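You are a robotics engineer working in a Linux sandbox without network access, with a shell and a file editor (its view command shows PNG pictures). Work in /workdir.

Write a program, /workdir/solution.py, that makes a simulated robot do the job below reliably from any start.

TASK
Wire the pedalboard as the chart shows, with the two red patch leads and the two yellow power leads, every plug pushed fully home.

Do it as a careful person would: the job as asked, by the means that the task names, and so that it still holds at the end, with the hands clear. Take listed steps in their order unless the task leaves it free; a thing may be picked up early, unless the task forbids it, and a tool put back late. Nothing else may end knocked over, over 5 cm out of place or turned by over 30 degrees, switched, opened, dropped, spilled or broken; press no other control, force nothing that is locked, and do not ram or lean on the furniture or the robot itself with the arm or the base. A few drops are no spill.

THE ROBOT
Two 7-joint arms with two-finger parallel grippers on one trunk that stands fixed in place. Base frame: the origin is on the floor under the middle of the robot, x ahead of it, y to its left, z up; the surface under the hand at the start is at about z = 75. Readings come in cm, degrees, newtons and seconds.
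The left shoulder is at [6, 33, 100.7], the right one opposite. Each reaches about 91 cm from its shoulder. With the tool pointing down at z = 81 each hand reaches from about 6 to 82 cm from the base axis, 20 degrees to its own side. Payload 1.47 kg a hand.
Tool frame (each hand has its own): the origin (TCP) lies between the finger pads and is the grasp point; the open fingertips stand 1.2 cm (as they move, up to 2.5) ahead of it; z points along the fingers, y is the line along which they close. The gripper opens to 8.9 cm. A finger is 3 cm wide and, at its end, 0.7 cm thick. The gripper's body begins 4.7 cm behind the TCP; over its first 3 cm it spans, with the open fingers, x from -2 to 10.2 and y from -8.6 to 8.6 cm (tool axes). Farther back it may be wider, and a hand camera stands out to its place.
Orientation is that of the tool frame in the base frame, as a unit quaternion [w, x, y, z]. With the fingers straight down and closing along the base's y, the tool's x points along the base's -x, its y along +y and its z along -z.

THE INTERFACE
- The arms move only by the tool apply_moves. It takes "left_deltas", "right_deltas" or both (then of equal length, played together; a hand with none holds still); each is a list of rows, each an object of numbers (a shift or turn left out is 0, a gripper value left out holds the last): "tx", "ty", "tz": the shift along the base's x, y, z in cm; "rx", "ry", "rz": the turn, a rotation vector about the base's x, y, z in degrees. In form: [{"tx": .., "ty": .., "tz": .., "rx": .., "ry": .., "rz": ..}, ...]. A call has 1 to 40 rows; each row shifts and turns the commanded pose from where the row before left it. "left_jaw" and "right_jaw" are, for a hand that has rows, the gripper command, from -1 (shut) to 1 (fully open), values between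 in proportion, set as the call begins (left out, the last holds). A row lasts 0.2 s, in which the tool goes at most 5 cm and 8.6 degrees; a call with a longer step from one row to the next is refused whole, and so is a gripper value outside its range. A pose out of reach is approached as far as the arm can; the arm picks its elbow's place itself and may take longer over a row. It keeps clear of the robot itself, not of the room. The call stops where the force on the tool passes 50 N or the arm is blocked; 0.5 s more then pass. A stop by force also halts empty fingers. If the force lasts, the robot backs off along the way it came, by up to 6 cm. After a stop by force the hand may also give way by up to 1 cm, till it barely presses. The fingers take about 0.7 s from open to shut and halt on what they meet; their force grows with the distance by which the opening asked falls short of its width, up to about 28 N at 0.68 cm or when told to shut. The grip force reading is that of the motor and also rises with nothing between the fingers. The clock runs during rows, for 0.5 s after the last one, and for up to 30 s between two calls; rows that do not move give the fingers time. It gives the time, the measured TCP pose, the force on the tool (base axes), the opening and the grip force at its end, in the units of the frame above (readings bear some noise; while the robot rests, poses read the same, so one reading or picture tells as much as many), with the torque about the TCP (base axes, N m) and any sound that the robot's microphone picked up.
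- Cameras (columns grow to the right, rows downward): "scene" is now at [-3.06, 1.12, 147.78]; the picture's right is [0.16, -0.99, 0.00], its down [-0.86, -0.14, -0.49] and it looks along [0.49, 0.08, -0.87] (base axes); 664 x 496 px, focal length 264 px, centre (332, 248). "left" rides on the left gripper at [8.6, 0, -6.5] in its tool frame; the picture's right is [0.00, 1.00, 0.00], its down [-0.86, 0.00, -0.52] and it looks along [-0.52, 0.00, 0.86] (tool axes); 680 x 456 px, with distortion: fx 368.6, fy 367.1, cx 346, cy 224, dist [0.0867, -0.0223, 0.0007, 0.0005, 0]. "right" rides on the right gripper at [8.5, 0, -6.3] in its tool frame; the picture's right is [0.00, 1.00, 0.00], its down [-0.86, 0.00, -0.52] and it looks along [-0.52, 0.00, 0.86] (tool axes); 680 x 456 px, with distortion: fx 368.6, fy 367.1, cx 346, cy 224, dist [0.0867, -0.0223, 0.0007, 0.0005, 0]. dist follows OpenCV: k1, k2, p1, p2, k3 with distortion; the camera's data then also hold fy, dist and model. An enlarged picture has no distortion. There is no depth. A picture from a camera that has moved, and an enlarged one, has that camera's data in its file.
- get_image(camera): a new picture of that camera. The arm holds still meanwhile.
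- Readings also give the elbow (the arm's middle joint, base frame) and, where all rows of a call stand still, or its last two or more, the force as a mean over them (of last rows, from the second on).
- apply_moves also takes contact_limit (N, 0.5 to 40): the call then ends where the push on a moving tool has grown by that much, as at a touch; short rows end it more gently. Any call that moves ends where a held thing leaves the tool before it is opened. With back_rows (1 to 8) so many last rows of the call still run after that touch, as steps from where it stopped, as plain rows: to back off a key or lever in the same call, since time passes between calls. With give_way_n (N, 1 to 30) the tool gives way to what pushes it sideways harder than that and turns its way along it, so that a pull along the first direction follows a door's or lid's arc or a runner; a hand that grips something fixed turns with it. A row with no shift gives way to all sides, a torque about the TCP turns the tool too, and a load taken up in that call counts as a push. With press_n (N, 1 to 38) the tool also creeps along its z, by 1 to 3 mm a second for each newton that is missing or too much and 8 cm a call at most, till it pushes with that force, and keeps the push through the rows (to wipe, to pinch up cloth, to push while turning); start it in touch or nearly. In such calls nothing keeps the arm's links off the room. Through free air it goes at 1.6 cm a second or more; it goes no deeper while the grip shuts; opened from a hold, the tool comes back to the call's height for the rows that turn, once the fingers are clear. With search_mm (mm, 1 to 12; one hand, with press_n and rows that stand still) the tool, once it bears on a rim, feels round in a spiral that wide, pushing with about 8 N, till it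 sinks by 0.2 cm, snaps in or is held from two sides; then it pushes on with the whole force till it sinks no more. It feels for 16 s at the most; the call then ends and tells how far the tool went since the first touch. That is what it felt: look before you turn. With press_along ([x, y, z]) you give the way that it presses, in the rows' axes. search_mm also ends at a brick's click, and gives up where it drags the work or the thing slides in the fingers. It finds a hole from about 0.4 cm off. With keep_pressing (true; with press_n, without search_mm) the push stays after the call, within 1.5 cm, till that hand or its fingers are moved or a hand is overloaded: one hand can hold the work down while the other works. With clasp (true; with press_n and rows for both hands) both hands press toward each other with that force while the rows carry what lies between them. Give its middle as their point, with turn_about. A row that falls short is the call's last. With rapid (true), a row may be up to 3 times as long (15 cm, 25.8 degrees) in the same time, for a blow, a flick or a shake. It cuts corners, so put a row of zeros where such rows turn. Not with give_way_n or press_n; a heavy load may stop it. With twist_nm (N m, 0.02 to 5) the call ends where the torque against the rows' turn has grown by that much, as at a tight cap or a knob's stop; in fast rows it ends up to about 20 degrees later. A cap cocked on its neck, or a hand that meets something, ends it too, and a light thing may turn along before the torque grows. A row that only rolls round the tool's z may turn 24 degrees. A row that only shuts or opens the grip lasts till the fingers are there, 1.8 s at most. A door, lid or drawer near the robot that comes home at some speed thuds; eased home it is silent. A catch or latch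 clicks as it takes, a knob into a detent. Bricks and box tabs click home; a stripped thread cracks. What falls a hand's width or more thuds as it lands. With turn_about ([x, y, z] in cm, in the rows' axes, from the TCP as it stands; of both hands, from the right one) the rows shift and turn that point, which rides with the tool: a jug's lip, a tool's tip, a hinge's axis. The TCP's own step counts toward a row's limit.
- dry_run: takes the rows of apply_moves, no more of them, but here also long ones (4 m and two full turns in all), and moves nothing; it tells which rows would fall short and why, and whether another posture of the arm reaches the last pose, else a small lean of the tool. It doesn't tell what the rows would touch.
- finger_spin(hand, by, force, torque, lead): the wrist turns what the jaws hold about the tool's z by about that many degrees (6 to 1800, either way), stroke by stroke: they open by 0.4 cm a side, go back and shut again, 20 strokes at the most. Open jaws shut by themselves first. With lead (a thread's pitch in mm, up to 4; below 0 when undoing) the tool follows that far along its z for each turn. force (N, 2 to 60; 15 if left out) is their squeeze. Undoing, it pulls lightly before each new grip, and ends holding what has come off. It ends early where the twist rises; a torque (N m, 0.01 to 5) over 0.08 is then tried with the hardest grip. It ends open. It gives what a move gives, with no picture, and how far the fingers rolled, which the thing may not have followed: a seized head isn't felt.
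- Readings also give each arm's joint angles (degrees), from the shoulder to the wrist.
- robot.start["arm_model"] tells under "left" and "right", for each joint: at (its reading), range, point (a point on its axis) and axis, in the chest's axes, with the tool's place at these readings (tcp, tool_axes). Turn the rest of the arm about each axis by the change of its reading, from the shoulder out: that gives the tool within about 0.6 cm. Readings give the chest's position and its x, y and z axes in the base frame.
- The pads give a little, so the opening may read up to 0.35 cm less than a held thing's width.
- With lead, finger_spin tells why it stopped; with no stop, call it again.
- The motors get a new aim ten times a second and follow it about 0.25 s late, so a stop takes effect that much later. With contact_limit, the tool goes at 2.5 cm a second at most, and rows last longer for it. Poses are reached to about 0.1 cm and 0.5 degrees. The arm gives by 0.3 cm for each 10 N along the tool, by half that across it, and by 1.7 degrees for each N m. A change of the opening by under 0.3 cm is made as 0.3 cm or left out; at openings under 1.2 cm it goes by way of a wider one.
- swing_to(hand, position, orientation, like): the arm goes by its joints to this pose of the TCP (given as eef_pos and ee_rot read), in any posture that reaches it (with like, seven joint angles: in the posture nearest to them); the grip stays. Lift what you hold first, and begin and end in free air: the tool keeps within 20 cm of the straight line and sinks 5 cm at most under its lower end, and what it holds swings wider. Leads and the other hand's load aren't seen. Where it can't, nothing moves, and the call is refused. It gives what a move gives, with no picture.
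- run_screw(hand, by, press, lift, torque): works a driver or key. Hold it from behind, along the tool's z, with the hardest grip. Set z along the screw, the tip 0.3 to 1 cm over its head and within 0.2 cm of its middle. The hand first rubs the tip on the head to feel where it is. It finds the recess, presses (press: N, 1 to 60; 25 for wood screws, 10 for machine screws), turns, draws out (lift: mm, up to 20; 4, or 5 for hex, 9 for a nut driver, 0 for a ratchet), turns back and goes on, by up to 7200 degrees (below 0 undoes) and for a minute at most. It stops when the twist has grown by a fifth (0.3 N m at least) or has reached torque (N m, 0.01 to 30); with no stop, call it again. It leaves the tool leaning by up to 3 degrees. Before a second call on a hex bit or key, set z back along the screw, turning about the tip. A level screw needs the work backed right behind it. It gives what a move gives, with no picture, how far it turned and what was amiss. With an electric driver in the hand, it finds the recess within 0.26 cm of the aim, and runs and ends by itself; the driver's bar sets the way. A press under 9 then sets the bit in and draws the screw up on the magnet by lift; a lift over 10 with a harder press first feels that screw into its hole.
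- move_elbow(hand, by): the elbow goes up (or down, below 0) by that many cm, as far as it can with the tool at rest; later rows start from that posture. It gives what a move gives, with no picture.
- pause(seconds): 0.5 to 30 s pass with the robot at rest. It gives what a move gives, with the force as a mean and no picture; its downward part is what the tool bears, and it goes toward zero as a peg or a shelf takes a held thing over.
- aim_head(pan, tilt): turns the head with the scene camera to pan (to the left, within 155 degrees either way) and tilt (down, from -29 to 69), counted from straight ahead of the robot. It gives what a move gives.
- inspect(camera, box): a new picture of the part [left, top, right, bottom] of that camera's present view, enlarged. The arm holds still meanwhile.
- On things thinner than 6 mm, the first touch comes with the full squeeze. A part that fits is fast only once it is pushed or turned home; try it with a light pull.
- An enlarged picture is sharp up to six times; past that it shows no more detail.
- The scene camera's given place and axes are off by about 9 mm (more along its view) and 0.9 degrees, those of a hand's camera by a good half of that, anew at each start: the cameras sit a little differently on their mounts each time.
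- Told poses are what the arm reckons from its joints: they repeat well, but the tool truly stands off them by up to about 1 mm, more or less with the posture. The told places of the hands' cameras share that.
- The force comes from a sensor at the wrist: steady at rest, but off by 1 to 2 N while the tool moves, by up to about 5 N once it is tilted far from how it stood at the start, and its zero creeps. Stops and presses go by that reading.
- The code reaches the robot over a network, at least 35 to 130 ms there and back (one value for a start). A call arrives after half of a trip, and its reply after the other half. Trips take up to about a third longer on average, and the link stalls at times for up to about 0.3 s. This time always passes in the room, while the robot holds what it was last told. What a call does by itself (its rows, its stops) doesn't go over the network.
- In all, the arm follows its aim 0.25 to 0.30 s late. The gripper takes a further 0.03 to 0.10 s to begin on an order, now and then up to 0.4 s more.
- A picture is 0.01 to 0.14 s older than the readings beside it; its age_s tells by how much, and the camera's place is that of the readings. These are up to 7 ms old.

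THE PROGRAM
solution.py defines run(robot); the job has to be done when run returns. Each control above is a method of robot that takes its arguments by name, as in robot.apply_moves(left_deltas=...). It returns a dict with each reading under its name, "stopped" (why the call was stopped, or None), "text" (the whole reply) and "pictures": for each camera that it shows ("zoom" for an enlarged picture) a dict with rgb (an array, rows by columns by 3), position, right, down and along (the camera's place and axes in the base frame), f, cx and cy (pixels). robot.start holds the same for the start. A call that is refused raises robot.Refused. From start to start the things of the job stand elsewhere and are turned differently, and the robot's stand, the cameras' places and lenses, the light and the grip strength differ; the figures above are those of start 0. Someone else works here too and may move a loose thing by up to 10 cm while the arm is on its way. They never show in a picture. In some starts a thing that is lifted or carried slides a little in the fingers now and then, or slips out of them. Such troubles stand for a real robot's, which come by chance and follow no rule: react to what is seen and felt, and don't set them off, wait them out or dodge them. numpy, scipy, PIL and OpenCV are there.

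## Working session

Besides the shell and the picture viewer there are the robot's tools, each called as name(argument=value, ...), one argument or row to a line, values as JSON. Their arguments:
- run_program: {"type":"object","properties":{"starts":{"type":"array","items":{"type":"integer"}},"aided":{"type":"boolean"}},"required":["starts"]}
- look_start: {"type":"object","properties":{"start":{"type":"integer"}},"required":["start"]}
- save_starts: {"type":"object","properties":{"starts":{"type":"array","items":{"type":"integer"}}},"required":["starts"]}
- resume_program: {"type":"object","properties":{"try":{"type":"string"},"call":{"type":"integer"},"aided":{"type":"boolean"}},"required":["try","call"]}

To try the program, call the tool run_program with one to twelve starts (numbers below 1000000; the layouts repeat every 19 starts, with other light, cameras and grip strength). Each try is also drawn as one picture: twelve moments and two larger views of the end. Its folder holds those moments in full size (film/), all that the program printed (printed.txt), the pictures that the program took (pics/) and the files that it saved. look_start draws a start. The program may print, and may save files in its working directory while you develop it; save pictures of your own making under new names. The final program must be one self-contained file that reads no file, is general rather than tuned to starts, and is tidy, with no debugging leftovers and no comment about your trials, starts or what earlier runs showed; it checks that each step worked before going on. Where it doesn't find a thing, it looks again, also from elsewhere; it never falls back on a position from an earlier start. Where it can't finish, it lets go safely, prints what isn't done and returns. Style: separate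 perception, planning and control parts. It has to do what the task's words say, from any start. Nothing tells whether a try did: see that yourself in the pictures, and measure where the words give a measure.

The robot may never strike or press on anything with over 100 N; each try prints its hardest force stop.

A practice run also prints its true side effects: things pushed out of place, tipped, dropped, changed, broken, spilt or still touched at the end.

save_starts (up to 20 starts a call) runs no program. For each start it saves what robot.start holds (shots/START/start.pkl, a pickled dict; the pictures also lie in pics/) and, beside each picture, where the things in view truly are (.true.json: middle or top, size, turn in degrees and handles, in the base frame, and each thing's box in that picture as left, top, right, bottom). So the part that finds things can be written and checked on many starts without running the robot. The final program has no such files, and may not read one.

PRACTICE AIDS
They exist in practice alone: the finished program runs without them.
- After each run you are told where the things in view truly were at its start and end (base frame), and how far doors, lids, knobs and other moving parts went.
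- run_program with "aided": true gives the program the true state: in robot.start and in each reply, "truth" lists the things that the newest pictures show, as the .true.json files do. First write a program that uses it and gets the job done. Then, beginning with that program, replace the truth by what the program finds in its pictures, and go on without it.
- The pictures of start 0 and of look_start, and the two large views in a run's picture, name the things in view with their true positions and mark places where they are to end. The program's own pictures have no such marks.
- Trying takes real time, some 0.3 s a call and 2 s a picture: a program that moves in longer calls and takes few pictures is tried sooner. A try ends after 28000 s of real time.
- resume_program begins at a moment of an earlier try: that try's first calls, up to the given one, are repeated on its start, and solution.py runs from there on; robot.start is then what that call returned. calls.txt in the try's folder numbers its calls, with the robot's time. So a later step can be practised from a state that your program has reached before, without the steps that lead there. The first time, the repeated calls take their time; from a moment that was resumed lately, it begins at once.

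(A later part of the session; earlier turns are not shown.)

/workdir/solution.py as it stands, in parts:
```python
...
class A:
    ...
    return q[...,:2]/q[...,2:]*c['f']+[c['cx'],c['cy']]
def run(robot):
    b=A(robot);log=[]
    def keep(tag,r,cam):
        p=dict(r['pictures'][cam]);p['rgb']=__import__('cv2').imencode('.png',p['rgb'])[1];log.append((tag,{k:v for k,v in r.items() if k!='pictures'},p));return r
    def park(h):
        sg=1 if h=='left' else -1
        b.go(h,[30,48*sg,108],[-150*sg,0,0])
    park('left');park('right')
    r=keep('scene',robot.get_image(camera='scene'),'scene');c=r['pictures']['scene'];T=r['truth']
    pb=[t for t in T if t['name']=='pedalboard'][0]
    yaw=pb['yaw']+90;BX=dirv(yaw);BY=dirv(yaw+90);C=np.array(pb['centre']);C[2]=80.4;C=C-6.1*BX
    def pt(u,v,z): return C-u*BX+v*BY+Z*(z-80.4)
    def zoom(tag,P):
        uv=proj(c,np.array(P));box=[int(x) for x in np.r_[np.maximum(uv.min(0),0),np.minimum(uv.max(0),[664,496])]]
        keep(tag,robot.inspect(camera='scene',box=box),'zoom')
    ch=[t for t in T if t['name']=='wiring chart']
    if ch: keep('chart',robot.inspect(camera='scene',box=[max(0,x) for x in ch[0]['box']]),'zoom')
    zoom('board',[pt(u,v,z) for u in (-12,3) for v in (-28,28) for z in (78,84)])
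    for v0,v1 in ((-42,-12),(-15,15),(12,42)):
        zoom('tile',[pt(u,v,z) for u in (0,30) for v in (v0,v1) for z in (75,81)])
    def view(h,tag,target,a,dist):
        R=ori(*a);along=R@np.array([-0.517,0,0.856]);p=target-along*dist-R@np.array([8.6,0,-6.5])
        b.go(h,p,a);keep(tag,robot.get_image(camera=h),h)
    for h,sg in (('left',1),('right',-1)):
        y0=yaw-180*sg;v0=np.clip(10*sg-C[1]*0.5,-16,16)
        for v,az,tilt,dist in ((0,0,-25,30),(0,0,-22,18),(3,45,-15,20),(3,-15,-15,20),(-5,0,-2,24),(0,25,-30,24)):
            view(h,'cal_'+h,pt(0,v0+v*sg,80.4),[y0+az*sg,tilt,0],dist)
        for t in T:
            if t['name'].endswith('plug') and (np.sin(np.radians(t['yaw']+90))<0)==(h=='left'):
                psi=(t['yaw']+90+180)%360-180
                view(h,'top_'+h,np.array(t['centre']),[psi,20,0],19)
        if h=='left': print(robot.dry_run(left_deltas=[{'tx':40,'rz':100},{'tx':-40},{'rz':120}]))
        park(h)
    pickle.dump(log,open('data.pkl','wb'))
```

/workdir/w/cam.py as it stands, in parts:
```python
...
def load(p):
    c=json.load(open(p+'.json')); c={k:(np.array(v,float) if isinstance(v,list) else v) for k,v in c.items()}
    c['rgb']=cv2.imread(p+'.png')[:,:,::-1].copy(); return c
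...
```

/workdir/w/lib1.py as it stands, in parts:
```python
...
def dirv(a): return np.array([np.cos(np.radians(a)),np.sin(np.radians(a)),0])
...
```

View /workdir/w/t.png

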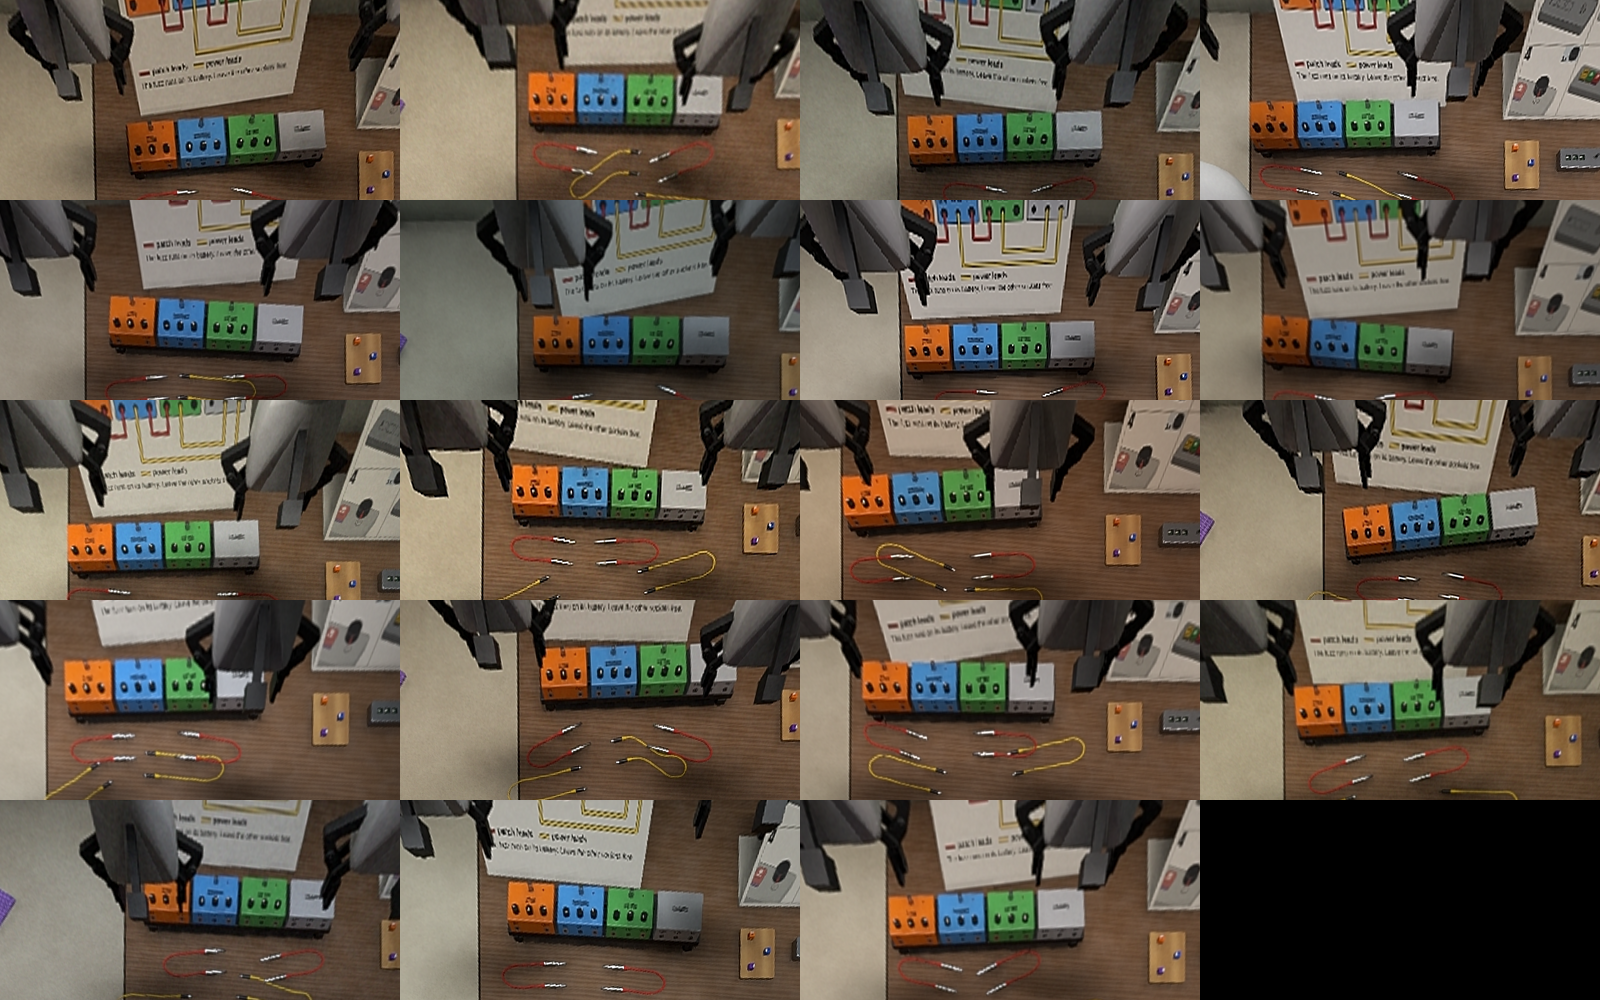

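```bash
cd /workdir/w; cat > coarse.py <<'E'
import cv2
def samp(c,P):
    uv=proj(c,P).astype(np.float32)
    return cv2.remap(c['rgb'],uv[...,0],uv[...,1],cv2.INTER_LINEAR)
def coarse(c):
    x=np.arange(90,25,-0.25);y=np.arange(65,-65,-0.25)
    P=np.stack(np.broadcast_arrays(x[:,None],y[None],83.),-1)
    hsv=cv2.cvtColor(samp(c,P).astype(np.float32),cv2.COLOR_RGB2HSV)
    blobs=[]
    for lo,hi,s in ((10,38,.7),(190,225,.3),(90,150,.3)):
        m=((hsv[...,0]>lo)&(hsv[...,0]<hi)&(hsv[...,1]>s)&(hsv[...,2]>25)).astype(np.uint8)
        m=cv2.morphologyEx(m,cv2.MORPH_OPEN,np.ones((3,3)))
        n,l,st,ce=cv2.connectedComponentsWithStats(m)
        blobs.append([cv2.minAreaRect(P[l==k][:,:2].astype(np.float32))[0] for k in range(1,n) if 40<st[k,4]/16<200])
    best=None
    for o in blobs[0]:
        for b in blobs[1]:
            for g in blobs[2]:
                o,b,g=map(np.array,(o,b,g));e=abs(np.linalg.norm(o-g)-24.8)+np.linalg.norm(o+g-2*b)
                if e<4 and (best is None or b[0]<best[0][0]):best=((o+b+g)/3,o-g,e)
    if best is None:return None
    yaw=np.degrees(np.arctan2(-best[1][0],best[1][1]))
    return np.r_[best[0],80.4]-6.2*dirv(yaw+90),yaw,best[2]
E
cat > t4.py <<'E'
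from lib1 import *
import json
def proj(c,P):
    q=(P-c['position'])@np.array([c['right'],c['down'],c['along']]).T
    return q[...,:2]/q[...,2:]*c['f']+[c['cx'],c['cy']]
exec(open('coarse.py').read())
for i in range(19):
    p=pickle.load(open(f'../shots/{i}/start.pkl','rb'))['pictures']['scene']
    t=[x for x in json.load(open(f'../shots/{i}/pics/000_scene.true.json'))['things'] if x['name']=='pedalboard']
    r=coarse(p)
    print(i,r, t and r and (r[0]-t[0]['centre'],r[1]-t[0]['yaw']-90))
E
python3 t4.py
```

```text
0 (array([49.95, -6.63, 80.4 ]), np.float64(4.059356474326543), np.float64(0.5100536016236776)) (array([-2.05,  1.37,  0.7 ]), np.float64(0.05935647432654889))
1 (array([60.24, -6.28, 80.4 ]), np.float64(-0.8724571229020331), np.float64(0.34892220522037176)) (array([-3.56,  1.42,  0.7 ]), np.float64(0.12754287709796586))
2 (array([50.88, -1.22, 80.4 ]), np.float64(2.0348959023561206), np.float64(0.4297636331477049)) (array([-2.82,  1.38,  0.7 ]), np.float64(1.0348959023561264))
3 (array([53.95, 13.63, 80.4 ]), np.float64(0.6127656972657455), np.float64(1.5518989352719)) (array([-4.45, -0.17,  0.7 ]), np.float64(-0.38723430273425663))
4 (array([53.85, -1.43, 80.4 ]), np.float64(-3.1853573085904645), np.float64(0.7244182814605091)) (array([-2.75,  0.07,  0.7 ]), np.float64(0.8146426914095315))
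5 (array([50.04, -7.74, 80.4 ]), np.float64(-0.0), np.float64(0.35450082026251983)) (array([-2.86,  0.66,  0.7 ]), np.float64(1.0))
6 (array([48.58, -0.03, 80.4 ]), np.float64(1.4917404353727173), np.float64(1.071371855623641)) (array([-3.72,  0.97,  0.7 ]), np.float64(1.4917404353727193))
7 (array([48.69, 10.54, 80.4 ]), np.float64(-4.201466590386377), np.float64(1.084656031503262)) (array([-3.41,  1.14,  0.7 ]), np.float64(0.7985334096136256))
8 (array([48.65,  8.99, 80.4 ]), np.float64(1.453805582529917), np.float64(1.0336130893794273)) (array([-4.75, -0.71,  0.7 ]), np.float64(0.45380558252992387))
9 (array([61.81, -2.32, 80.4 ]), np.float64(-1.7357045889283889), np.float64(0.038638971171234715)) (array([-3.49,  0.28,  0.7 ]), np.float64(-0.7357045889283853))
10 (array([60.95, 14.67, 80.4 ]), np.float64(3.582497761680836), np.float64(0.4441730523092246)) (array([-1.75,  1.17,  0.7 ]), np.float64(-0.4175022383191589))
11 (array([ 54.67, -10.2 ,  80.4 ]), np.float64(6.5408779188193735), np.float64(0.5221844896611076)) (array([-3.03, -0.5 ,  0.7 ]), np.float64(0.5408779188193762))
12 (array([63.69,  9.27, 80.4 ]), np.float64(1.754230575010904), np.float64(0.8472628523699492)) (array([-1.61,  0.07,  0.7 ]), np.float64(0.754230575010908))
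13 (array([67.39, -9.45, 80.4 ]), np.float64(1.7183580016554572), np.float64(0.4612474698884199)) (array([-0.81,  0.45,  0.7 ]), np.float64(0.71835800165546))
14 (array([63.22, 10.25, 80.4 ]), np.float64(-0.115870654672834), np.float64(0.7498451639286943)) []
15 (array([58.37,  1.97, 80.4 ]), np.float64(3.403174826665094), np.float64(0.37278353257158203)) (array([-3.33,  0.37,  0.7 ]), np.float64(0.40317482666509363))
16 (array([59.62, -9.98, 80.4 ]), np.float64(0.45597362213187725), np.float64(2.005053891936572)) (array([-3.48, -0.58,  0.7 ]), np.float64(2.4559736221318786))
17 (array([57.19, -1.29, 80.4 ]), np.float64(-3.1798301198642345), np.float64(0.2404461126361601)) (array([-0.31,  1.21,  0.7 ]), np.float64(-0.17983011986423492))
18 (array([55.7 ,  3.45, 80.4 ]), np.float64(2.6961500142140404), np.float64(0.23961858908899195)) (array([-2.3 , -0.55,  0.7 ]), np.float64(0.6961500142140409))
```

```bash
cd /workdir; python3 - <<'E'
s=open('solution.py').read()
s=s.replace("def run(robot):",open('w/coarse.py').read()+"def run(robot):")
s=s.replace("""    pb=[t for t in T if t['name']=='pedalboard'][0]
    yaw=pb['yaw']+90;BX=dirv(yaw);BY=dirv(yaw+90);C=np.array(pb['centre']);C[2]=80.4;C=C-6.1*BX
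""","""    C,yaw,_=coarse(c);BX=dirv(yaw);BY=dirv(yaw+90);C=C-3.3*BX
""")
s=s.replace("""    ch=[t for t in T if t['name']=='wiring chart']
    if ch: keep('chart',robot.inspect(camera='scene',box=[max(0,x) for x in ch[0]['box']]),'zoom')
""","""    zoom('chart',[pt(u,v,z) for u in (-20,-36) for v in (-30,30) for z in (77,102)])
""")
s=s.replace("        if h=='left': print(robot.dry_run(left_deltas=[{'tx':40,'rz':100},{'tx':-40},{'rz':120}]))\n","        if h=='left' and C[1]<-6 and C[0]<48: print(robot.dry_run(left_deltas=[{'tx':40,'rz':100},{'tx':-40},{'rz':120}]))\n")
open('solution.py','w').write(s)
E
cp solution.py w/collect.py; tail -45 solution.py
```

```text
        m=((hsv[...,0]>lo)&(hsv[...,0]<hi)&(hsv[...,1]>s)&(hsv[...,2]>25)).astype(np.uint8)
        m=cv2.morphologyEx(m,cv2.MORPH_OPEN,np.ones((3,3)))
        n,l,st,ce=cv2.connectedComponentsWithStats(m)
        blobs.append([cv2.minAreaRect(P[l==k][:,:2].astype(np.float32))[0] for k in range(1,n) if 40<st[k,4]/16<200])
    best=None
    for o in blobs[0]:
        for b in blobs[1]:
            for g in blobs[2]:
                o,b,g=map(np.array,(o,b,g));e=abs(np.linalg.norm(o-g)-24.8)+np.linalg.norm(o+g-2*b)
                if e<4 and (best is None or b[0]<best[0][0]):best=((o+b+g)/3,o-g,e)
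    if best is None:return None
    yaw=np.degrees(np.arctan2(-best[1][0],best[1][1]))
    return np.r_[best[0],80.4]-6.2*dirv(yaw+90),yaw,best[2]
def run(robot):
    b=A(robot);log=[]
    def keep(tag,r,cam):
        p=dict(r['pictures'][cam]);p['rgb']=__import__('cv2').imencode('.png',p['rgb'])[1];log.append((tag,{k:v for k,v in r.items() if k!='pictures'},p));return r
    def park(h):
        sg=1 if h=='left' else -1
        b.go(h,[30,48*sg,108],[-150*sg,0,0])
    park('left');park('right')
    r=keep('scene',robot.get_image(camera='scene'),'scene');c=r['pictures']['scene'];T=r['truth']
    C,yaw,_=coarse(c);BX=dirv(yaw);BY=dirv(yaw+90);C=C-3.3*BX
    def pt(u,v,z): return C-u*BX+v*BY+Z*(z-80.4)
    def zoom(tag,P):
        uv=proj(c,np.array(P));box=[int(x) for x in np.r_[np.maximum(uv.min(0),0),np.minimum(uv.max(0),[664,496])]]
        keep(tag,robot.inspect(camera='scene',box=box),'zoom')
    zoom('chart',[pt(u,v,z) for u in (-20,-36) for v in (-30,30) for z in (77,102)])
    zoom('board',[pt(u,v,z) for u in (-12,3) for v in (-28,28) for z in (78,84)])
    for v0,v1 in ((-42,-12),(-15,15),(12,42)):
        zoom('tile',[pt(u,v,z) for u in (0,30) for v in (v0,v1) for z in (75,81)])
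    def view(h,tag,target,a,dist):
        R=ori(*a);along=R@np.array([-0.517,0,0.856]);p=target-along*dist-R@np.array([8.6,0,-6.5])
        b.go(h,p,a);keep(tag,robot.get_image(camera=h),h)
    for h,sg in (('left',1),('right',-1)):
        y0=yaw-180*sg;v0=np.clip(10*sg-C[1]*0.5,-16,16)
        for v,az,tilt,dist in ((0,0,-25,30),(0,0,-22,18),(3,45,-15,20),(3,-15,-15,20),(-5,0,-2,24),(0,25,-30,24)):
            view(h,'cal_'+h,pt(0,v0+v*sg,80.4),[y0+az*sg,tilt,0],dist)
        for t in T:
            if t['name'].endswith('plug') and (np.sin(np.radians(t['yaw']+90))<0)==(h=='left'):
                psi=(t['yaw']+90+180)%360-180
                view(h,'top_'+h,np.array(t['centre']),[psi,20,0],19)
        if h=='left' and C[1]<-6 and C[0]<48: print(robot.dry_run(left_deltas=[{'tx':40,'rz':100},{'tx':-40},{'rz':120}]))
        park(h)
    pickle.dump(log,open('data.pkl','wb'))
```

run_program(
  starts=[19,20],
  aided=true,
)

```text
start 19: the program ran to its end; ended at 54 s after 51 calls; force stops 0; side effects: none; picture: runs/010_start19/film.png
truly, at the start (base frame, cm): red patch lead middle [37.6, 11.5, 75.4]; jack plug middle [41.1, 2.5, 75.7], turned -177.0 degrees; jack plug middle [35.1, 2.1, 75.7], turned -177.0 degrees; red patch lead middle [36.2, -21.4, 75.4]; jack plug middle [35.4, -11.8, 75.7], turned -13.0 degrees; jack plug middle [41.3, -13.1, 75.7], turned -13.0 degrees; yellow power lead middle [26.6, 23.4, 75.2]; power plug middle [31.1, 12.5, 75.5], turned -172.0 degrees; power plug middle [25.2, 11.7, 75.5], turned -172.0 degrees; yellow power lead middle [27.3, -14.0, 75.2]; power plug middle [23.8, -2.7, 75.5], turned 3.0 degrees; power plug middle [29.8, -2.4, 75.5], turned 3.0 degrees; pedalboard middle [52.0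, -8.0, 79.7], turned -86.0 degrees
truly, at the end (base frame, cm): red patch lead middle [37.6, 11.5, 75.4]; jack plug middle [41.1, 2.5, 75.7], turned -177.0 degrees; jack plug middle [35.1, 2.1, 75.7], turned -177.0 degrees; red patch lead middle [36.2, -21.4, 75.4]; jack plug middle [35.4, -11.8, 75.7], turned -13.0 degrees; jack plug middle [41.3, -13.1, 75.7], turned -13.0 degrees; yellow power lead middle [26.6, 23.4, 75.2]; power plug middle [31.1, 12.5, 75.5], turned -172.0 degrees; power plug middle [25.2, 11.7, 75.5], turned -172.0 degrees; yellow power lead middle [27.3, -14.0, 75.2]; power plug middle [23.8, -2.7, 75.5], turned 3.0 degrees; power plug middle [29.8, -2.4, 75.5], turned 3.0 degrees; purple key switch middle [40.7, -47.8, 76.5], turned -180.0 degrees; blue key switch middle [44.9, -52.2, 76.5], turned 0.0 degrees; switch rack middle [44.9, -50.0, 75.5], turned -90.0 degrees; orange key switch middle [49.1, -47.8, 76.5], turned -90.0 degrees
{'stopped': None, 'text': 'every row is in reach', 'every row is in reach': '', 'truth': [{'name': 'red patch lead', 'centre': [37.6, 11.5, 75.4], 'corners': [[35.7, 15.5, 75.2], [34.9, 5.6, 75.7], [40.9, 6.0, 75.7], [39.1, 15.8, 75.2]], 'top_z': 75.7}, {'name': 'jack plug', 'centre': [41.1, 2.5, 75.7], 'size': [1.4, 1.4, 7.2], 'yaw': -177.0, 'tilt': 90, 'foot_top_z': [75.0, 76.4]}, {'name': 'jack plug', 'centre': [35.1, 2.1, 75.7], 'size': [1.4, 1.4, 7.2], 'yaw': -177.0, 'tilt': 90, 'foot_top_z': [75.0, 76.4]}, {'name': 'red patch lead', 'centre': [36.2, -21.4, 75.4], 'corners': [[33.6, -25.1, 75.2], [36.9, -25.7, 75.2], [40.5, -16.6, 75.7], [34.6, -15.2, 75.7]], 'top_z': 75.7}, {'name': 'jack plug', 'centre': [35.4, -11.8, 75.7], 'size': [1.4, 1.4, 7.2], 'yaw': -13.0, 'tilt': 90, 'foot_top_z': [75.0, 76.4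]}, {'name': 'jack plug', 'centre': [41.3, -13.1, 75.7], 'size': [1.4, 1.4, 7.2], 'yaw': -13.0, 'tilt': 90, 'foot_top_z': [75.0, 76.4]}, {'name': 'yellow power lead', 'centre': [26.6, 23.4, 75.2], 'corners': [[23.2, 30.0, 75.2], [24.9, 13.8, 75.5], [30.8, 14.6, 75.5], [27.7, 30.5, 75.2]], 'top_z': 75.5}, {'name': 'power plug', 'centre': [31.1, 12.5, 75.5], 'size': [1.0, 1.0, 4.6], 'yaw': -172.0, 'tilt': 90, 'foot_top_z': [75.0, 76.0]}, {'name': 'power plug', 'centre': [25.2, 11.7, 75.5], 'size': [1.0, 1.0, 4.6], 'yaw': -172.0, 'tilt': 90, 'foot_top_z': [75.0, 76.0]}, {'name': 'yellow power lead', 'centre': [27.3, -14.0, 75.2], 'corners': [[23.9, -4.9, 75.5], [25.5, -20.9, 75.2], [30.0, -20.9, 75.2], [29.9, -4.6, 75.5]], 'top_z': 75.5}, {'name': 'power plug', 'centre': [23.8, -2.7, 75.5], 'size': [1.0, 1.0, 4.6], 'yaw': 3.0, 'tilt': 90, 'foot_top_z': [75.0, 76.0]}, {'name': 'power plug', 'centre': [29.8, -2.4, 75.5], 'size': [1.0, 1.0, 4.6], 'yaw': 3.0, 'tilt': 90, 'foot_top_z': [75.0, 76.0]}, {'name': 'purple key switch', 'centre': [40.7, -47.8, 76.5], 'size': [1.6, 1.6, 1.8], 'yaw': -180.0, 'tilt': 0, 'foot_top_z': [75.6, 77.5]}, {'name': 'pedalboard', 'centre': [52.0, -8.0, 79.7], 'size': [50.8, 12.2, 9.4], 'yaw': -86.0, 'tilt': 0, 'foot_top_z': [75.0, 84.4]}, {'name': 'blue key switch', 'centre': [44.9, -52.2, 76.5], 'size': [1.6, 1.6, 1.8], 'yaw': 0.0, 'tilt': 0, 'foot_top_z': [75.6, 77.5]}, {'name': 'switch rack', 'centre': [44.9, -50.0, 75.5], 'size': [9.6, 13.6, 1.0], 'yaw': -90.0, 'tilt': 0, 'foot_top_z': [75.0, 75.9]}], 'pictures': {}}

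start 20: the program ran to its end; ended at 58 s after 50 calls; force stops 0; side effects: none; picture: runs/010_start20/film.png
truly, at the start (base frame, cm): red patch lead middle [52.5, 12.6, 75.4]; jack plug middle [53.3, 2.9, 75.7], turned 167.0 degrees; jack plug middle [47.5, 4.3, 75.7], turned 167.0 degrees; red patch lead middle [52.2, -27.6, 75.4]; jack plug middle [45.9, -20.2, 75.7], turned 22.0 degrees; jack plug middle [51.4, -18.0, 75.7], turned 23.0 degrees; yellow power lead middle [46.5, 0.1, 75.2]; power plug middle [53.1, -10.4, 75.5], turned 176.0 degrees; power plug middle [47.1, -10.0, 75.5], turned 176.0 degrees; yellow power lead middle [37.1, -23.8, 75.2]; power plug middle [35.2, -12.1, 75.5], turned -6.0 degrees; power plug middle [41.2, -12.7, 75.5], turned -6.0 degrees; pedalboard middle [63.8, -7.7, 79.7], turned -91.0 degrees
truly, at the end (base frame, cm): red patch lead middle [52.5, 12.6, 75.4]; jack plug middle [53.3, 2.9, 75.7], turned 167.0 degrees; jack plug middle [47.5, 4.3, 75.7], turned 167.0 degrees; red patch lead middle [52.2, -27.6, 75.4]; jack plug middle [45.9, -20.2, 75.7], turned 22.0 degrees; jack plug middle [51.4, -18.0, 75.7], turned 23.0 degrees; yellow power lead middle [46.5, 0.1, 75.2]; power plug middle [53.1, -10.4, 75.5], turned 176.0 degrees; power plug middle [47.1, -10.0, 75.5], turned 176.0 degrees; yellow power lead middle [37.1, -23.8, 75.2]; power plug middle [35.2, -12.1, 75.5], turned -6.0 degrees; power plug middle [41.2, -12.7, 75.5], turned -6.0 degrees; purple key switch middle [50.7, -52.8, 76.5], turned -180.0 degrees; blue key switch middle [54.9, -57.2, 76.5], turned 0.0 degrees; switch rack middle [54.9, -55.0, 75.5], turned -90.0 degrees; orange key switch middle [59.1, -52.8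, 76.5], turned -90.0 degrees
```

run_program(
  starts=[21,22,23,24,25,26,27,28,29],
  aided=true,
)

```text
start 21: the program ran to its end; ended at 57 s after 50 calls; force stops 0; side effects: none; picture: runs/011_start21/film.png
truly, at the start (base frame, cm): red patch lead middle [41.2, 9.7, 75.4]; jack plug middle [42.3, 0.1, 75.7], turned 169.0 degrees; jack plug middle [36.4, 1.3, 75.7], turned 169.0 degrees; red patch lead middle [42.3, -23.0, 75.4]; jack plug middle [36.8, -15.0, 75.7], turned 16.0 degrees; jack plug middle [42.6, -13.4, 75.7], turned 16.0 degrees; yellow power lead middle [27.5, 1.1, 75.2]; power plug middle [28.6, -10.3, 75.5], turned 177.0 degrees; power plug middle [22.6, -10.0, 75.5], turned 177.0 degrees; yellow power lead middle [26.9, -12.3, 75.3]; power plug middle [23.4, -0.8, 75.5], turned -2.0 degrees; power plug middle [29.4, -1.0, 75.5], turned -2.0 degrees; pedalboard middle [53.7, -2.6, 79.7], turned -89.0 degrees
truly, at the end (base frame, cm): red patch lead middle [41.2, 9.7, 75.4]; jack plug middle [42.3, 0.1, 75.7], turned 169.0 degrees; jack plug middle [36.4, 1.3, 75.7], turned 169.0 degrees; red patch lead middle [42.3, -23.0, 75.4]; jack plug middle [36.8, -15.0, 75.7], turned 16.0 degrees; jack plug middle [42.6, -13.4, 75.7], turned 16.0 degrees; yellow power lead middle [27.5, 1.1, 75.2]; power plug middle [28.6, -10.3, 75.5], turned 177.0 degrees; power plug middle [22.6, -10.0, 75.5], turned 177.0 degrees; yellow power lead middle [26.9, -12.3, 75.3]; power plug middle [23.4, -0.8, 75.5], turned -2.0 degrees; power plug middle [29.4, -1.0, 75.5], turned -2.0 degrees; purple key switch middle [40.7, -47.8, 76.5], turned -180.0 degrees; blue key switch middle [44.9, -52.2, 76.5], turned 0.0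 degrees; switch rack middle [44.9, -50.0, 75.5], turned -90.0 degrees; orange key switch middle [49.1, -47.8, 76.5], turned -90.0 degrees

start 22: the program ran to its end; ended at 57 s after 50 calls; force stops 0; side effects: none; picture: runs/011_start22/film.png
truly, at the start (base frame, cm): red patch lead middle [47.0, 34.4, 75.4]; jack plug middle [48.3, 24.8, 75.7], turned 169.0 degrees; jack plug middle [42.4, 25.9, 75.7], turned 169.0 degrees; red patch lead middle [41.4, -11.2, 75.4]; jack plug middle [41.2, -1.5, 75.7], turned -17.0 degrees; jack plug middle [46.9, -3.3, 75.7], turned -17.0 degrees; yellow power lead middle [31.6, 26.7, 75.2]; power plug middle [37.6, 16.5, 75.5], turned -165.0 degrees; power plug middle [31.8, 14.9, 75.5], turned -165.0 degrees; yellow power lead middle [40.4, 5.6, 75.2]; power plug middle [41.9, 17.1, 75.5], turned -17.0 degrees; power plug middle [47.6, 15.3, 75.5], turned -17.0 degrees; pedalboard middle [58.4, 13.8, 79.7], turned -89.0 degrees; wiring chart middle [76.9, 7.1, 88.3], turned -91.0 degrees; orange key switch middle [54.1, -32.8, 76.5], turned -90.0 degrees; purple key switch middle [45.7, -32.8, 76.5], turned -180.0 degrees
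truly, at the end (base frame, cm): red patch lead middle [47.0, 34.4, 75.4]; jack plug middle [48.3, 24.8, 75.7], turned 169.0 degrees; jack plug middle [42.4, 25.9, 75.7], turned 169.0 degrees; red patch lead middle [41.4, -11.2, 75.4]; jack plug middle [41.2, -1.5, 75.7], turned -17.0 degrees; jack plug middle [46.9, -3.3, 75.7], turned -17.0 degrees; yellow power lead middle [31.6, 26.7, 75.2]; power plug middle [37.6, 16.5, 75.5], turned -165.0 degrees; power plug middle [31.8, 14.9, 75.5], turned -165.0 degrees; yellow power lead middle [40.4, 5.6, 75.2]; power plug middle [41.9, 17.1, 75.5], turned -17.0 degrees; power plug middle [47.6, 15.3, 75.5], turned -17.0 degrees; keypad case middle [50.9, -51.0, 76.7], turned -90.0 degrees; purple key switch middle [45.7, -32.8, 76.5], turned -180.0 degrees; blue key switch middle [49.9, -37.2, 76.5], turned 0.0 degrees; switch rack middle [49.9, -35.0, 75.5], turned -90.0 degrees

start 23: the program ran to its end; ended at 57 s after 50 calls; force stops 0; side effects: none; picture: runs/011_start23/film.png
truly, at the start (base frame, cm): red patch lead middle [41.7, 21.4, 75.4]; jack plug middle [45.3, 12.5, 75.7], turned -176.0 degrees; jack plug middle [39.4, 12.1, 75.7], turned -176.0 degrees; red patch lead middle [42.8, -19.0, 75.4]; jack plug middle [39.2, -10.0, 75.7], turned 3.0 degrees; jack plug middle [45.3, -9.7, 75.7], turned 3.0 degrees; yellow power lead middle [31.4, 16.6, 75.2]; power plug middle [35.7, 5.5, 75.5], turned -173.0 degrees; power plug middle [29.7, 4.9, 75.5], turned -173.0 degrees; yellow power lead middle [41.8, -7.3, 75.2]; power plug middle [39.8, 4.4, 75.5], turned -5.0 degrees; power plug middle [45.8, 3.9, 75.5], turned -5.0 degrees; pedalboard middle [56.6, -1.6, 79.7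], turned -94.0 degrees
truly, at the end (base frame, cm): red patch lead middle [41.7, 21.4, 75.4]; jack plug middle [45.3, 12.5, 75.7], turned -176.0 degrees; jack plug middle [39.4, 12.1, 75.7], turned -176.0 degrees; red patch lead middle [42.8, -19.0, 75.4]; jack plug middle [39.2, -10.0, 75.7], turned 3.0 degrees; jack plug middle [45.3, -9.7, 75.7], turned 3.0 degrees; yellow power lead middle [31.4, 16.6, 75.2]; power plug middle [35.7, 5.5, 75.5], turned -173.0 degrees; power plug middle [29.7, 4.9, 75.5], turned -173.0 degrees; yellow power lead middle [41.8, -7.3, 75.2]; power plug middle [39.8, 4.4, 75.5], turned -5.0 degrees; power plug middle [45.8, 3.9, 75.5], turned -5.0 degrees; purple key switch middle [45.7, -42.8, 76.5], turned -180.0 degrees; blue key switch middle [49.9, -47.2, 76.5], turned 0.0 degrees; switch rack middle [49.9, -45.0, 75.5], turned -90.0 degrees; orange key switch middle [54.1, -42.8, 76.5], turned -90.0 degrees

start 24: the program ran to its end; ended at 58 s after 51 calls; force stops 0; side effects: none; picture: runs/011_start24/film.png
truly, at the start (base frame, cm): red patch lead middle [36.3, 13.3, 75.4]; jack plug middle [40.6, 4.7, 75.7], turned -172.0 degrees; jack plug middle [34.7, 3.8, 75.7], turned -172.0 degrees; red patch lead middle [35.9, -26.3, 75.5]; jack plug middle [36.8, -16.7, 75.7], turned -23.0 degrees; jack plug middle [42.2, -19.0, 75.7], turned -23.0 degrees; yellow power lead middle [25.6, 13.4, 75.2]; power plug middle [29.4, 2.2, 75.5], turned -176.0 degrees; power plug middle [23.4, 1.8, 75.5], turned -176.0 degrees; yellow power lead middle [32.0, -22.4, 75.2]; power plug middle [24.8, -13.1, 75.5], turned 22.0 degrees; power plug middle [30.2, -10.6, 75.5], turned 23.0 degrees; pedalboard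 middle [52.9, -8.4, 79.7], turned -91.0 degrees; purple key switch middle [40.7, -52.8, 76.5], turned -180.0 degrees; orange key switch middle [49.1, -52.8, 76.5], turned -90.0 degrees; switch rack middle [44.9, -55.0, 75.5], turned -90.0 degrees
truly, at the end (base frame, cm): red patch lead middle [36.3, 13.3, 75.4]; jack plug middle [40.6, 4.7, 75.7], turned -172.0 degrees; jack plug middle [34.7, 3.8, 75.7], turned -172.0 degrees; red patch lead middle [35.9, -26.3, 75.5]; jack plug middle [36.8, -16.7, 75.7], turned -23.0 degrees; jack plug middle [42.2, -19.0, 75.7], turned -23.0 degrees; yellow power lead middle [25.6, 13.4, 75.2]; power plug middle [29.4, 2.2, 75.5], turned -176.0 degrees; power plug middle [23.4, 1.8, 75.5], turned -176.0 degrees; yellow power lead middle [32.0, -22.4, 75.2]; power plug middle [24.8, -13.1, 75.5], turned 22.0 degrees; power plug middle [30.2, -10.6, 75.5], turned 23.0 degrees; purple key switch middle [40.7, -52.8, 76.5], turned -180.0 degrees; blue key switch middle [44.9, -57.2, 76.5], turned 0.0 degrees; switch rack middle [44.9, -55.0, 75.5], turned -90.0 degrees; orange key switch middle [49.1, -52.8, 76.5], turned -90.0 degrees
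{'stopped': None, 'text': 'every row is in reach', 'every row is in reach': '', 'truth': [{'name': 'red patch lead', 'centre': [36.3, 13.3, 75.4], 'corners': [[34.1, 17.1, 75.2], [34.2, 7.2, 75.7], [40.1, 8.1, 75.7], [37.4, 17.7, 75.2]], 'top_z': 75.7}, {'name': 'jack plug', 'centre': [40.6, 4.7, 75.7], 'size': [1.4, 1.4, 7.2], 'yaw': -172.0, 'tilt': 90, 'foot_top_z': [75.0, 76.4]}, {'name': 'jack plug', 'centre': [34.7, 3.8, 75.7], 'size': [1.4, 1.4, 7.2], 'yaw': -172.0, 'tilt': 90, 'foot_top_z': [75.0, 76.4]}, {'name': 'red patch lead', 'centre': [35.9, -26.3, 75.5], 'corners': [[32.6, -29.5, 75.6], [35.8, -30.7, 75.4], [40.8, -22.2, 75.7], [35.4, -19.9, 75.7]], 'top_z': 75.7}, {'name': 'jack plug', 'centre': [36.8, -16.7, 75.7], 'size': [1.4, 1.4, 7.2], 'yaw': -23.0, 'tilt': 90, 'foot_top_z': [75.0, 76.4]}, {'name': 'jack plug', 'centre': [42.2, -19.0, 75.7], 'size': [1.4, 1.4, 7.2], 'yaw': -23.0, 'tilt': 90, 'foot_top_z': [74.9, 76.4]}, {'name': 'yellow power lead', 'centre': [25.6, 13.4, 75.2], 'corners': [[22.7, 20.3, 75.2], [23.3, 4.0, 75.5], [29.3, 4.4, 75.5], [27.2, 20.4, 75.2]], 'top_z': 75.5}, {'name': 'power plug', 'centre': [29.4, 2.2, 75.5], 'size': [1.0, 1.0, 4.6], 'yaw': -176.0, 'tilt': 90, 'foot_top_z': [75.0, 76.0]}, {'name': 'power plug', 'centre': [23.4, 1.8, 75.5], 'size': [1.0, 1.0, 4.6], 'yaw': -176.0, 'tilt': 90, 'foot_top_z': [75.0, 76.0]}, {'name': 'yellow power lead', 'centre': [32.0, -22.4, 75.2], 'corners': [[25.6, -15.2, 75.5], [32.8, -29.5, 75.2], [37.0, -27.8, 75.2], [31.1, -12.6, 75.5]], 'top_z': 75.5}, {'name': 'power plug', 'centre': [24.8, -13.1, 75.5], 'size': [1.0, 1.0, 4.6], 'yaw': 22.0, 'tilt': 90, 'foot_top_z': [75.0, 76.0]}, {'name': 'power plug', 'centre': [30.2, -10.6, 75.5], 'size': [1.0, 1.0, 4.6], 'yaw': 23.0, 'tilt': 90, 'foot_top_z':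 [75.0, 76.0]}, {'name': 'pedalboard', 'centre': [52.9, -8.4, 79.7], 'size': [50.8, 12.2, 9.4], 'yaw': -91.0, 'tilt': 0, 'foot_top_z': [75.0, 84.4]}, {'name': 'purple key switch', 'centre': [40.7, -52.8, 76.5], 'size': [1.6, 1.6, 1.8], 'yaw': -180.0, 'tilt': 0, 'foot_top_z': [75.6, 77.5]}, {'name': 'blue key switch', 'centre': [44.9, -57.2, 76.5], 'size': [1.6, 1.6, 1.8], 'yaw': 0.0, 'tilt': 0, 'foot_top_z': [75.6, 77.5]}, {'name': 'switch rack', 'centre': [44.9, -55.0, 75.5], 'size': [9.6, 13.6, 1.0], 'yaw': -90.0, 'tilt': 0, 'foot_top_z': [75.0, 75.9]}], 'pictures': {}}

start 25: the program ran to its end; ended at 55 s after 50 calls; force stops 0; side effects: none; picture: runs/011_start25/film.png
truly, at the start (base frame, cm): red patch lead middle [39.9, 12.7, 75.4]; jack plug middle [42.2, 3.3, 75.7], turned 176.0 degrees; jack plug middle [36.2, 3.8, 75.7], turned 176.0 degrees; red patch lead middle [41.6, -25.8, 75.4]; jack plug middle [36.1, -17.8, 75.7], turned 17.0 degrees; jack plug middle [41.8, -16.1, 75.7], turned 17.0 degrees; yellow power lead middle [33.1, 16.0, 75.2]; power plug middle [29.1, 4.8, 75.5], turned 146.0 degrees; power plug middle [24.2, 8.2, 75.5], turned 146.0 degrees; yellow power lead middle [23.1, -12.8, 75.2]; power plug middle [23.2, -0.9, 75.5], turned -15.0 degrees; power plug middle [28.9, -2.5, 75.5], turned -15.0 degrees; pedalboard middle [52.3, -1.0, 79.7], turned -90.0 degrees; purple key switch middle [40.7, -47.8, 76.5], turned -180.0 degrees; orange key switch middle [49.1, -47.8, 76.5], turned -90.0 degrees; switch rack middle [44.9, -50.0, 75.5], turned -90.0 degrees
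truly, at the end (base frame, cm): red patch lead middle [39.9, 12.7, 75.4]; jack plug middle [42.2, 3.3, 75.7], turned 176.0 degrees; jack plug middle [36.2, 3.8, 75.7], turned 176.0 degrees; red patch lead middle [41.6, -25.8, 75.4]; jack plug middle [36.1, -17.8, 75.7], turned 17.0 degrees; jack plug middle [41.8, -16.1, 75.7], turned 17.0 degrees; yellow power lead middle [33.1, 16.0, 75.2]; power plug middle [29.1, 4.8, 75.5], turned 146.0 degrees; power plug middle [24.2, 8.2, 75.5], turned 146.0 degrees; yellow power lead middle [23.1, -12.8, 75.2]; power plug middle [23.2, -0.9, 75.5], turned -15.0 degrees; power plug middle [28.9, -2.5, 75.5], turned -15.0 degrees; purple key switch middle [40.7, -47.8, 76.5], turned -180.0 degrees; blue key switch middle [44.9, -52.2, 76.5], turned 0.0 degrees; switch rack middle [44.9, -50.0, 75.5], turned -90.0 degrees; orange key switch middle [49.1, -47.8, 76.5], turned -90.0 degrees

start 26: the program ran to its end; ended at 52 s after 50 calls; force stops 0; side effects: none; picture: runs/011_start26/film.png
truly, at the start (base frame, cm): red patch lead middle [39.1, 29.5, 75.4]; jack plug middle [40.0, 19.9, 75.7], turned 167.0 degrees; jack plug middle [34.2, 21.2, 75.7], turned 167.0 degrees; red patch lead middle [38.7, -7.2, 75.4]; jack plug middle [34.5, 1.5, 75.7], turned 8.0 degrees; jack plug middle [40.5, 2.3, 75.7], turned 8.0 degrees; yellow power lead middle [29.5, 25.1, 75.2]; power plug middle [30.1, 13.3, 75.5], turned 168.0 degrees; power plug middle [24.2, 14.6, 75.5], turned 168.0 degrees; yellow power lead middle [22.8, -8.8, 75.2]; power plug middle [24.0, 2.9, 75.5], turned -20.0 degrees; power plug middle [29.6, 0.8, 75.5], turned -20.0 degrees; pedalboard middle [52.1, 9.4, 79.7],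 turned -95.0 degrees; purple key switch middle [40.7, -37.8, 76.5], turned -180.0 degrees; orange key switch middle [49.1, -37.8, 76.5], turned -90.0 degrees; wiring chart middle [73.9, 3.5, 88.3], turned -86.0 degrees
truly, at the end (base frame, cm): red patch lead middle [39.1, 29.5, 75.4]; jack plug middle [40.0, 19.9, 75.7], turned 167.0 degrees; jack plug middle [34.2, 21.2, 75.7], turned 167.0 degrees; red patch lead middle [38.7, -7.2, 75.4]; jack plug middle [34.5, 1.5, 75.7], turned 8.0 degrees; jack plug middle [40.5, 2.3, 75.7], turned 8.0 degrees; yellow power lead middle [29.5, 25.1, 75.2]; power plug middle [30.1, 13.3, 75.5], turned 168.0 degrees; power plug middle [24.2, 14.6, 75.5], turned 168.0 degrees; yellow power lead middle [22.8, -8.8, 75.2]; power plug middle [24.0, 2.9, 75.5], turned -20.0 degrees; power plug middle [29.6, 0.8, 75.5], turned -20.0 degrees; purple key switch middle [40.7, -37.8, 76.5], turned -180.0 degrees; blue key switch middle [44.9, -42.2, 76.5], turned 0.0 degrees; keypad case middle [45.9, -56.0, 76.7], turned -90.0 degrees; switch rack middle [44.9, -40.0, 75.5], turned -90.0 degrees

start 27: the program ran to its end; ended at 55 s after 50 calls; force stops 0; side effects: none; picture: runs/011_start27/film.png
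truly, at the start (base frame, cm): red patch lead middle [41.2, 32.5, 75.4]; jack plug middle [43.3, 23.0, 75.7], turned 174.0 degrees; jack plug middle [37.3, 23.6, 75.7], turned 174.0 degrees; red patch lead middle [39.7, -17.2, 75.4]; jack plug middle [36.6, -8.0, 75.7], turned 1.0 degrees; jack plug middle [42.6, -8.0, 75.7], turned 1.0 degrees; yellow power lead middle [32.8, 30.4, 75.2]; power plug middle [31.1, 18.7, 75.5], turned 157.0 degrees; power plug middle [25.5, 21.1, 75.5], turned 157.0 degrees; yellow power lead middle [29.3, -8.1, 75.2]; power plug middle [26.8, 3.4, 75.5], turned -2.0 degrees; power plug middle [32.8, 3.2, 75.5], turned -2.0 degrees; pedalboard middle [53.4, 9.7, 79.7], turned -89.0 degrees
truly, at the end (base frame, cm): red patch lead middle [41.2, 32.5, 75.4]; jack plug middle [43.3, 23.0, 75.7], turned 174.0 degrees; jack plug middle [37.3, 23.6, 75.7], turned 174.0 degrees; red patch lead middle [39.7, -17.2, 75.4]; jack plug middle [36.6, -8.0, 75.7], turned 1.0 degrees; jack plug middle [42.6, -8.0, 75.7], turned 1.0 degrees; yellow power lead middle [32.8, 30.4, 75.2]; power plug middle [31.1, 18.7, 75.5], turned 157.0 degrees; power plug middle [25.5, 21.1, 75.5], turned 157.0 degrees; yellow power lead middle [29.3, -8.1, 75.2]; power plug middle [26.8, 3.4, 75.5], turned -2.0 degrees; power plug middle [32.8, 3.2, 75.5], turned -2.0 degrees; purple key switch middle [40.7, -37.8, 76.5], turned -180.0 degrees; blue key switch middle [44.9, -42.2, 76.5], turned 0.0 degrees; keypad case middle [45.9, -56.0, 76.7], turned -90.0 degrees; switch rack middle [44.9, -40.0, 75.5], turned -90.0 degrees

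start 28: the program ran to its end; ended at 56 s after 50 calls; force stops 0; side effects: none; picture: runs/011_start28/film.png
truly, at the start (base frame, cm): red patch lead middle [53.9, 19.2, 75.4]; jack plug middle [55.8, 9.8, 75.7], turned 173.0 degrees; jack plug middle [49.8, 10.5, 75.7], turned 173.0 degrees; red patch lead middle [53.4, -11.6, 75.4]; jack plug middle [49.7, -2.7, 75.7], turned 4.0 degrees; jack plug middle [55.7, -2.3, 75.7], turned 4.0 degrees; yellow power lead middle [37.1, 24.1, 75.2]; power plug middle [45.0, 15.3, 75.5], turned -153.0 degrees; power plug middle [39.7, 12.5, 75.5], turned -153.0 degrees; yellow power lead middle [48.9, -24.7, 75.2]; power plug middle [42.4, -14.8, 75.5], turned 18.0 degrees; power plug middle [48.1, -12.9, 75.5], turned 18.0 degrees
truly, at the end (base frame, cm): red patch lead middle [53.9, 19.2, 75.4]; jack plug middle [55.8, 9.8, 75.7], turned 173.0 degrees; jack plug middle [49.8, 10.5, 75.7], turned 173.0 degrees; red patch lead middle [53.4, -11.6, 75.4]; jack plug middle [49.7, -2.7, 75.7], turned 4.0 degrees; jack plug middle [55.7, -2.3, 75.7], turned 4.0 degrees; yellow power lead middle [37.1, 24.1, 75.2]; power plug middle [45.0, 15.3, 75.5], turned -153.0 degrees; power plug middle [39.7, 12.5, 75.5], turned -153.0 degrees; yellow power lead middle [48.9, -24.7, 75.2]; power plug middle [42.4, -14.8, 75.5], turned 18.0 degrees; power plug middle [48.1, -12.9, 75.5], turned 18.0 degrees; purple key switch middle [55.7, -42.8, 76.5], turned -180.0 degrees; blue key switch middle [59.9, -47.2, 76.5], turned 0.0 degrees; switch rack middle [59.9, -45.0, 75.5], turned -90.0 degrees

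start 29: the program ran to its end; ended at 57 s after 50 calls; force stops 0; side effects: none; picture: runs/011_start29/film.png
truly, at the start (base frame, cm): red patch lead middle [46.5, 34.8, 75.4]; jack plug middle [50.0, 25.8, 75.7], turned -177.0 degrees; jack plug middle [44.1, 25.4, 75.7], turned -177.0 degrees; red patch lead middle [48.3, -5.8, 75.4]; jack plug middle [44.5, 3.1, 75.7], turned 5.0 degrees; jack plug middle [50.5, 3.6, 75.7], turned 5.0 degrees; yellow power lead middle [49.0, 24.8, 75.2]; power plug middle [47.4, 13.1, 75.5], turned 157.0 degrees; power plug middle [41.9, 15.4, 75.5], turned 157.0 degrees; yellow power lead middle [38.6, -4.8, 75.2]; power plug middle [35.3, 6.5, 75.5], turned 1.0 degrees; power plug middle [41.3, 6.7, 75.5], turned 1.0 degrees; pedalboard middle [62.7, 13.4, 79.7], turned -86.0 degrees
truly, at the end (base frame, cm): red patch lead middle [46.5, 34.8, 75.4]; jack plug middle [50.0, 25.8, 75.7], turned -177.0 degrees; jack plug middle [44.1, 25.4, 75.7], turned -177.0 degrees; red patch lead middle [48.3, -5.8, 75.4]; jack plug middle [44.5, 3.1, 75.7], turned 5.0 degrees; jack plug middle [50.5, 3.6, 75.7], turned 5.0 degrees; yellow power lead middle [49.0, 24.8, 75.2]; power plug middle [47.4, 13.1, 75.5], turned 157.0 degrees; power plug middle [41.9, 15.4, 75.5], turned 157.0 degrees; yellow power lead middle [38.6, -4.8, 75.2]; power plug middle [35.3, 6.5, 75.5], turned 1.0 degrees; power plug middle [41.3, 6.7, 75.5], turned 1.0 degrees; purple key switch middle [50.7, -32.8, 76.5], turned -180.0 degrees; keypad case middle [55.9, -51.0, 76.7], turned -90.0 degrees; blue key switch middle [54.9, -37.2, 76.5], turned 0.0 degrees; switch rack middle [54.9, -35.0, 75.5], turned -90.0 degrees
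```

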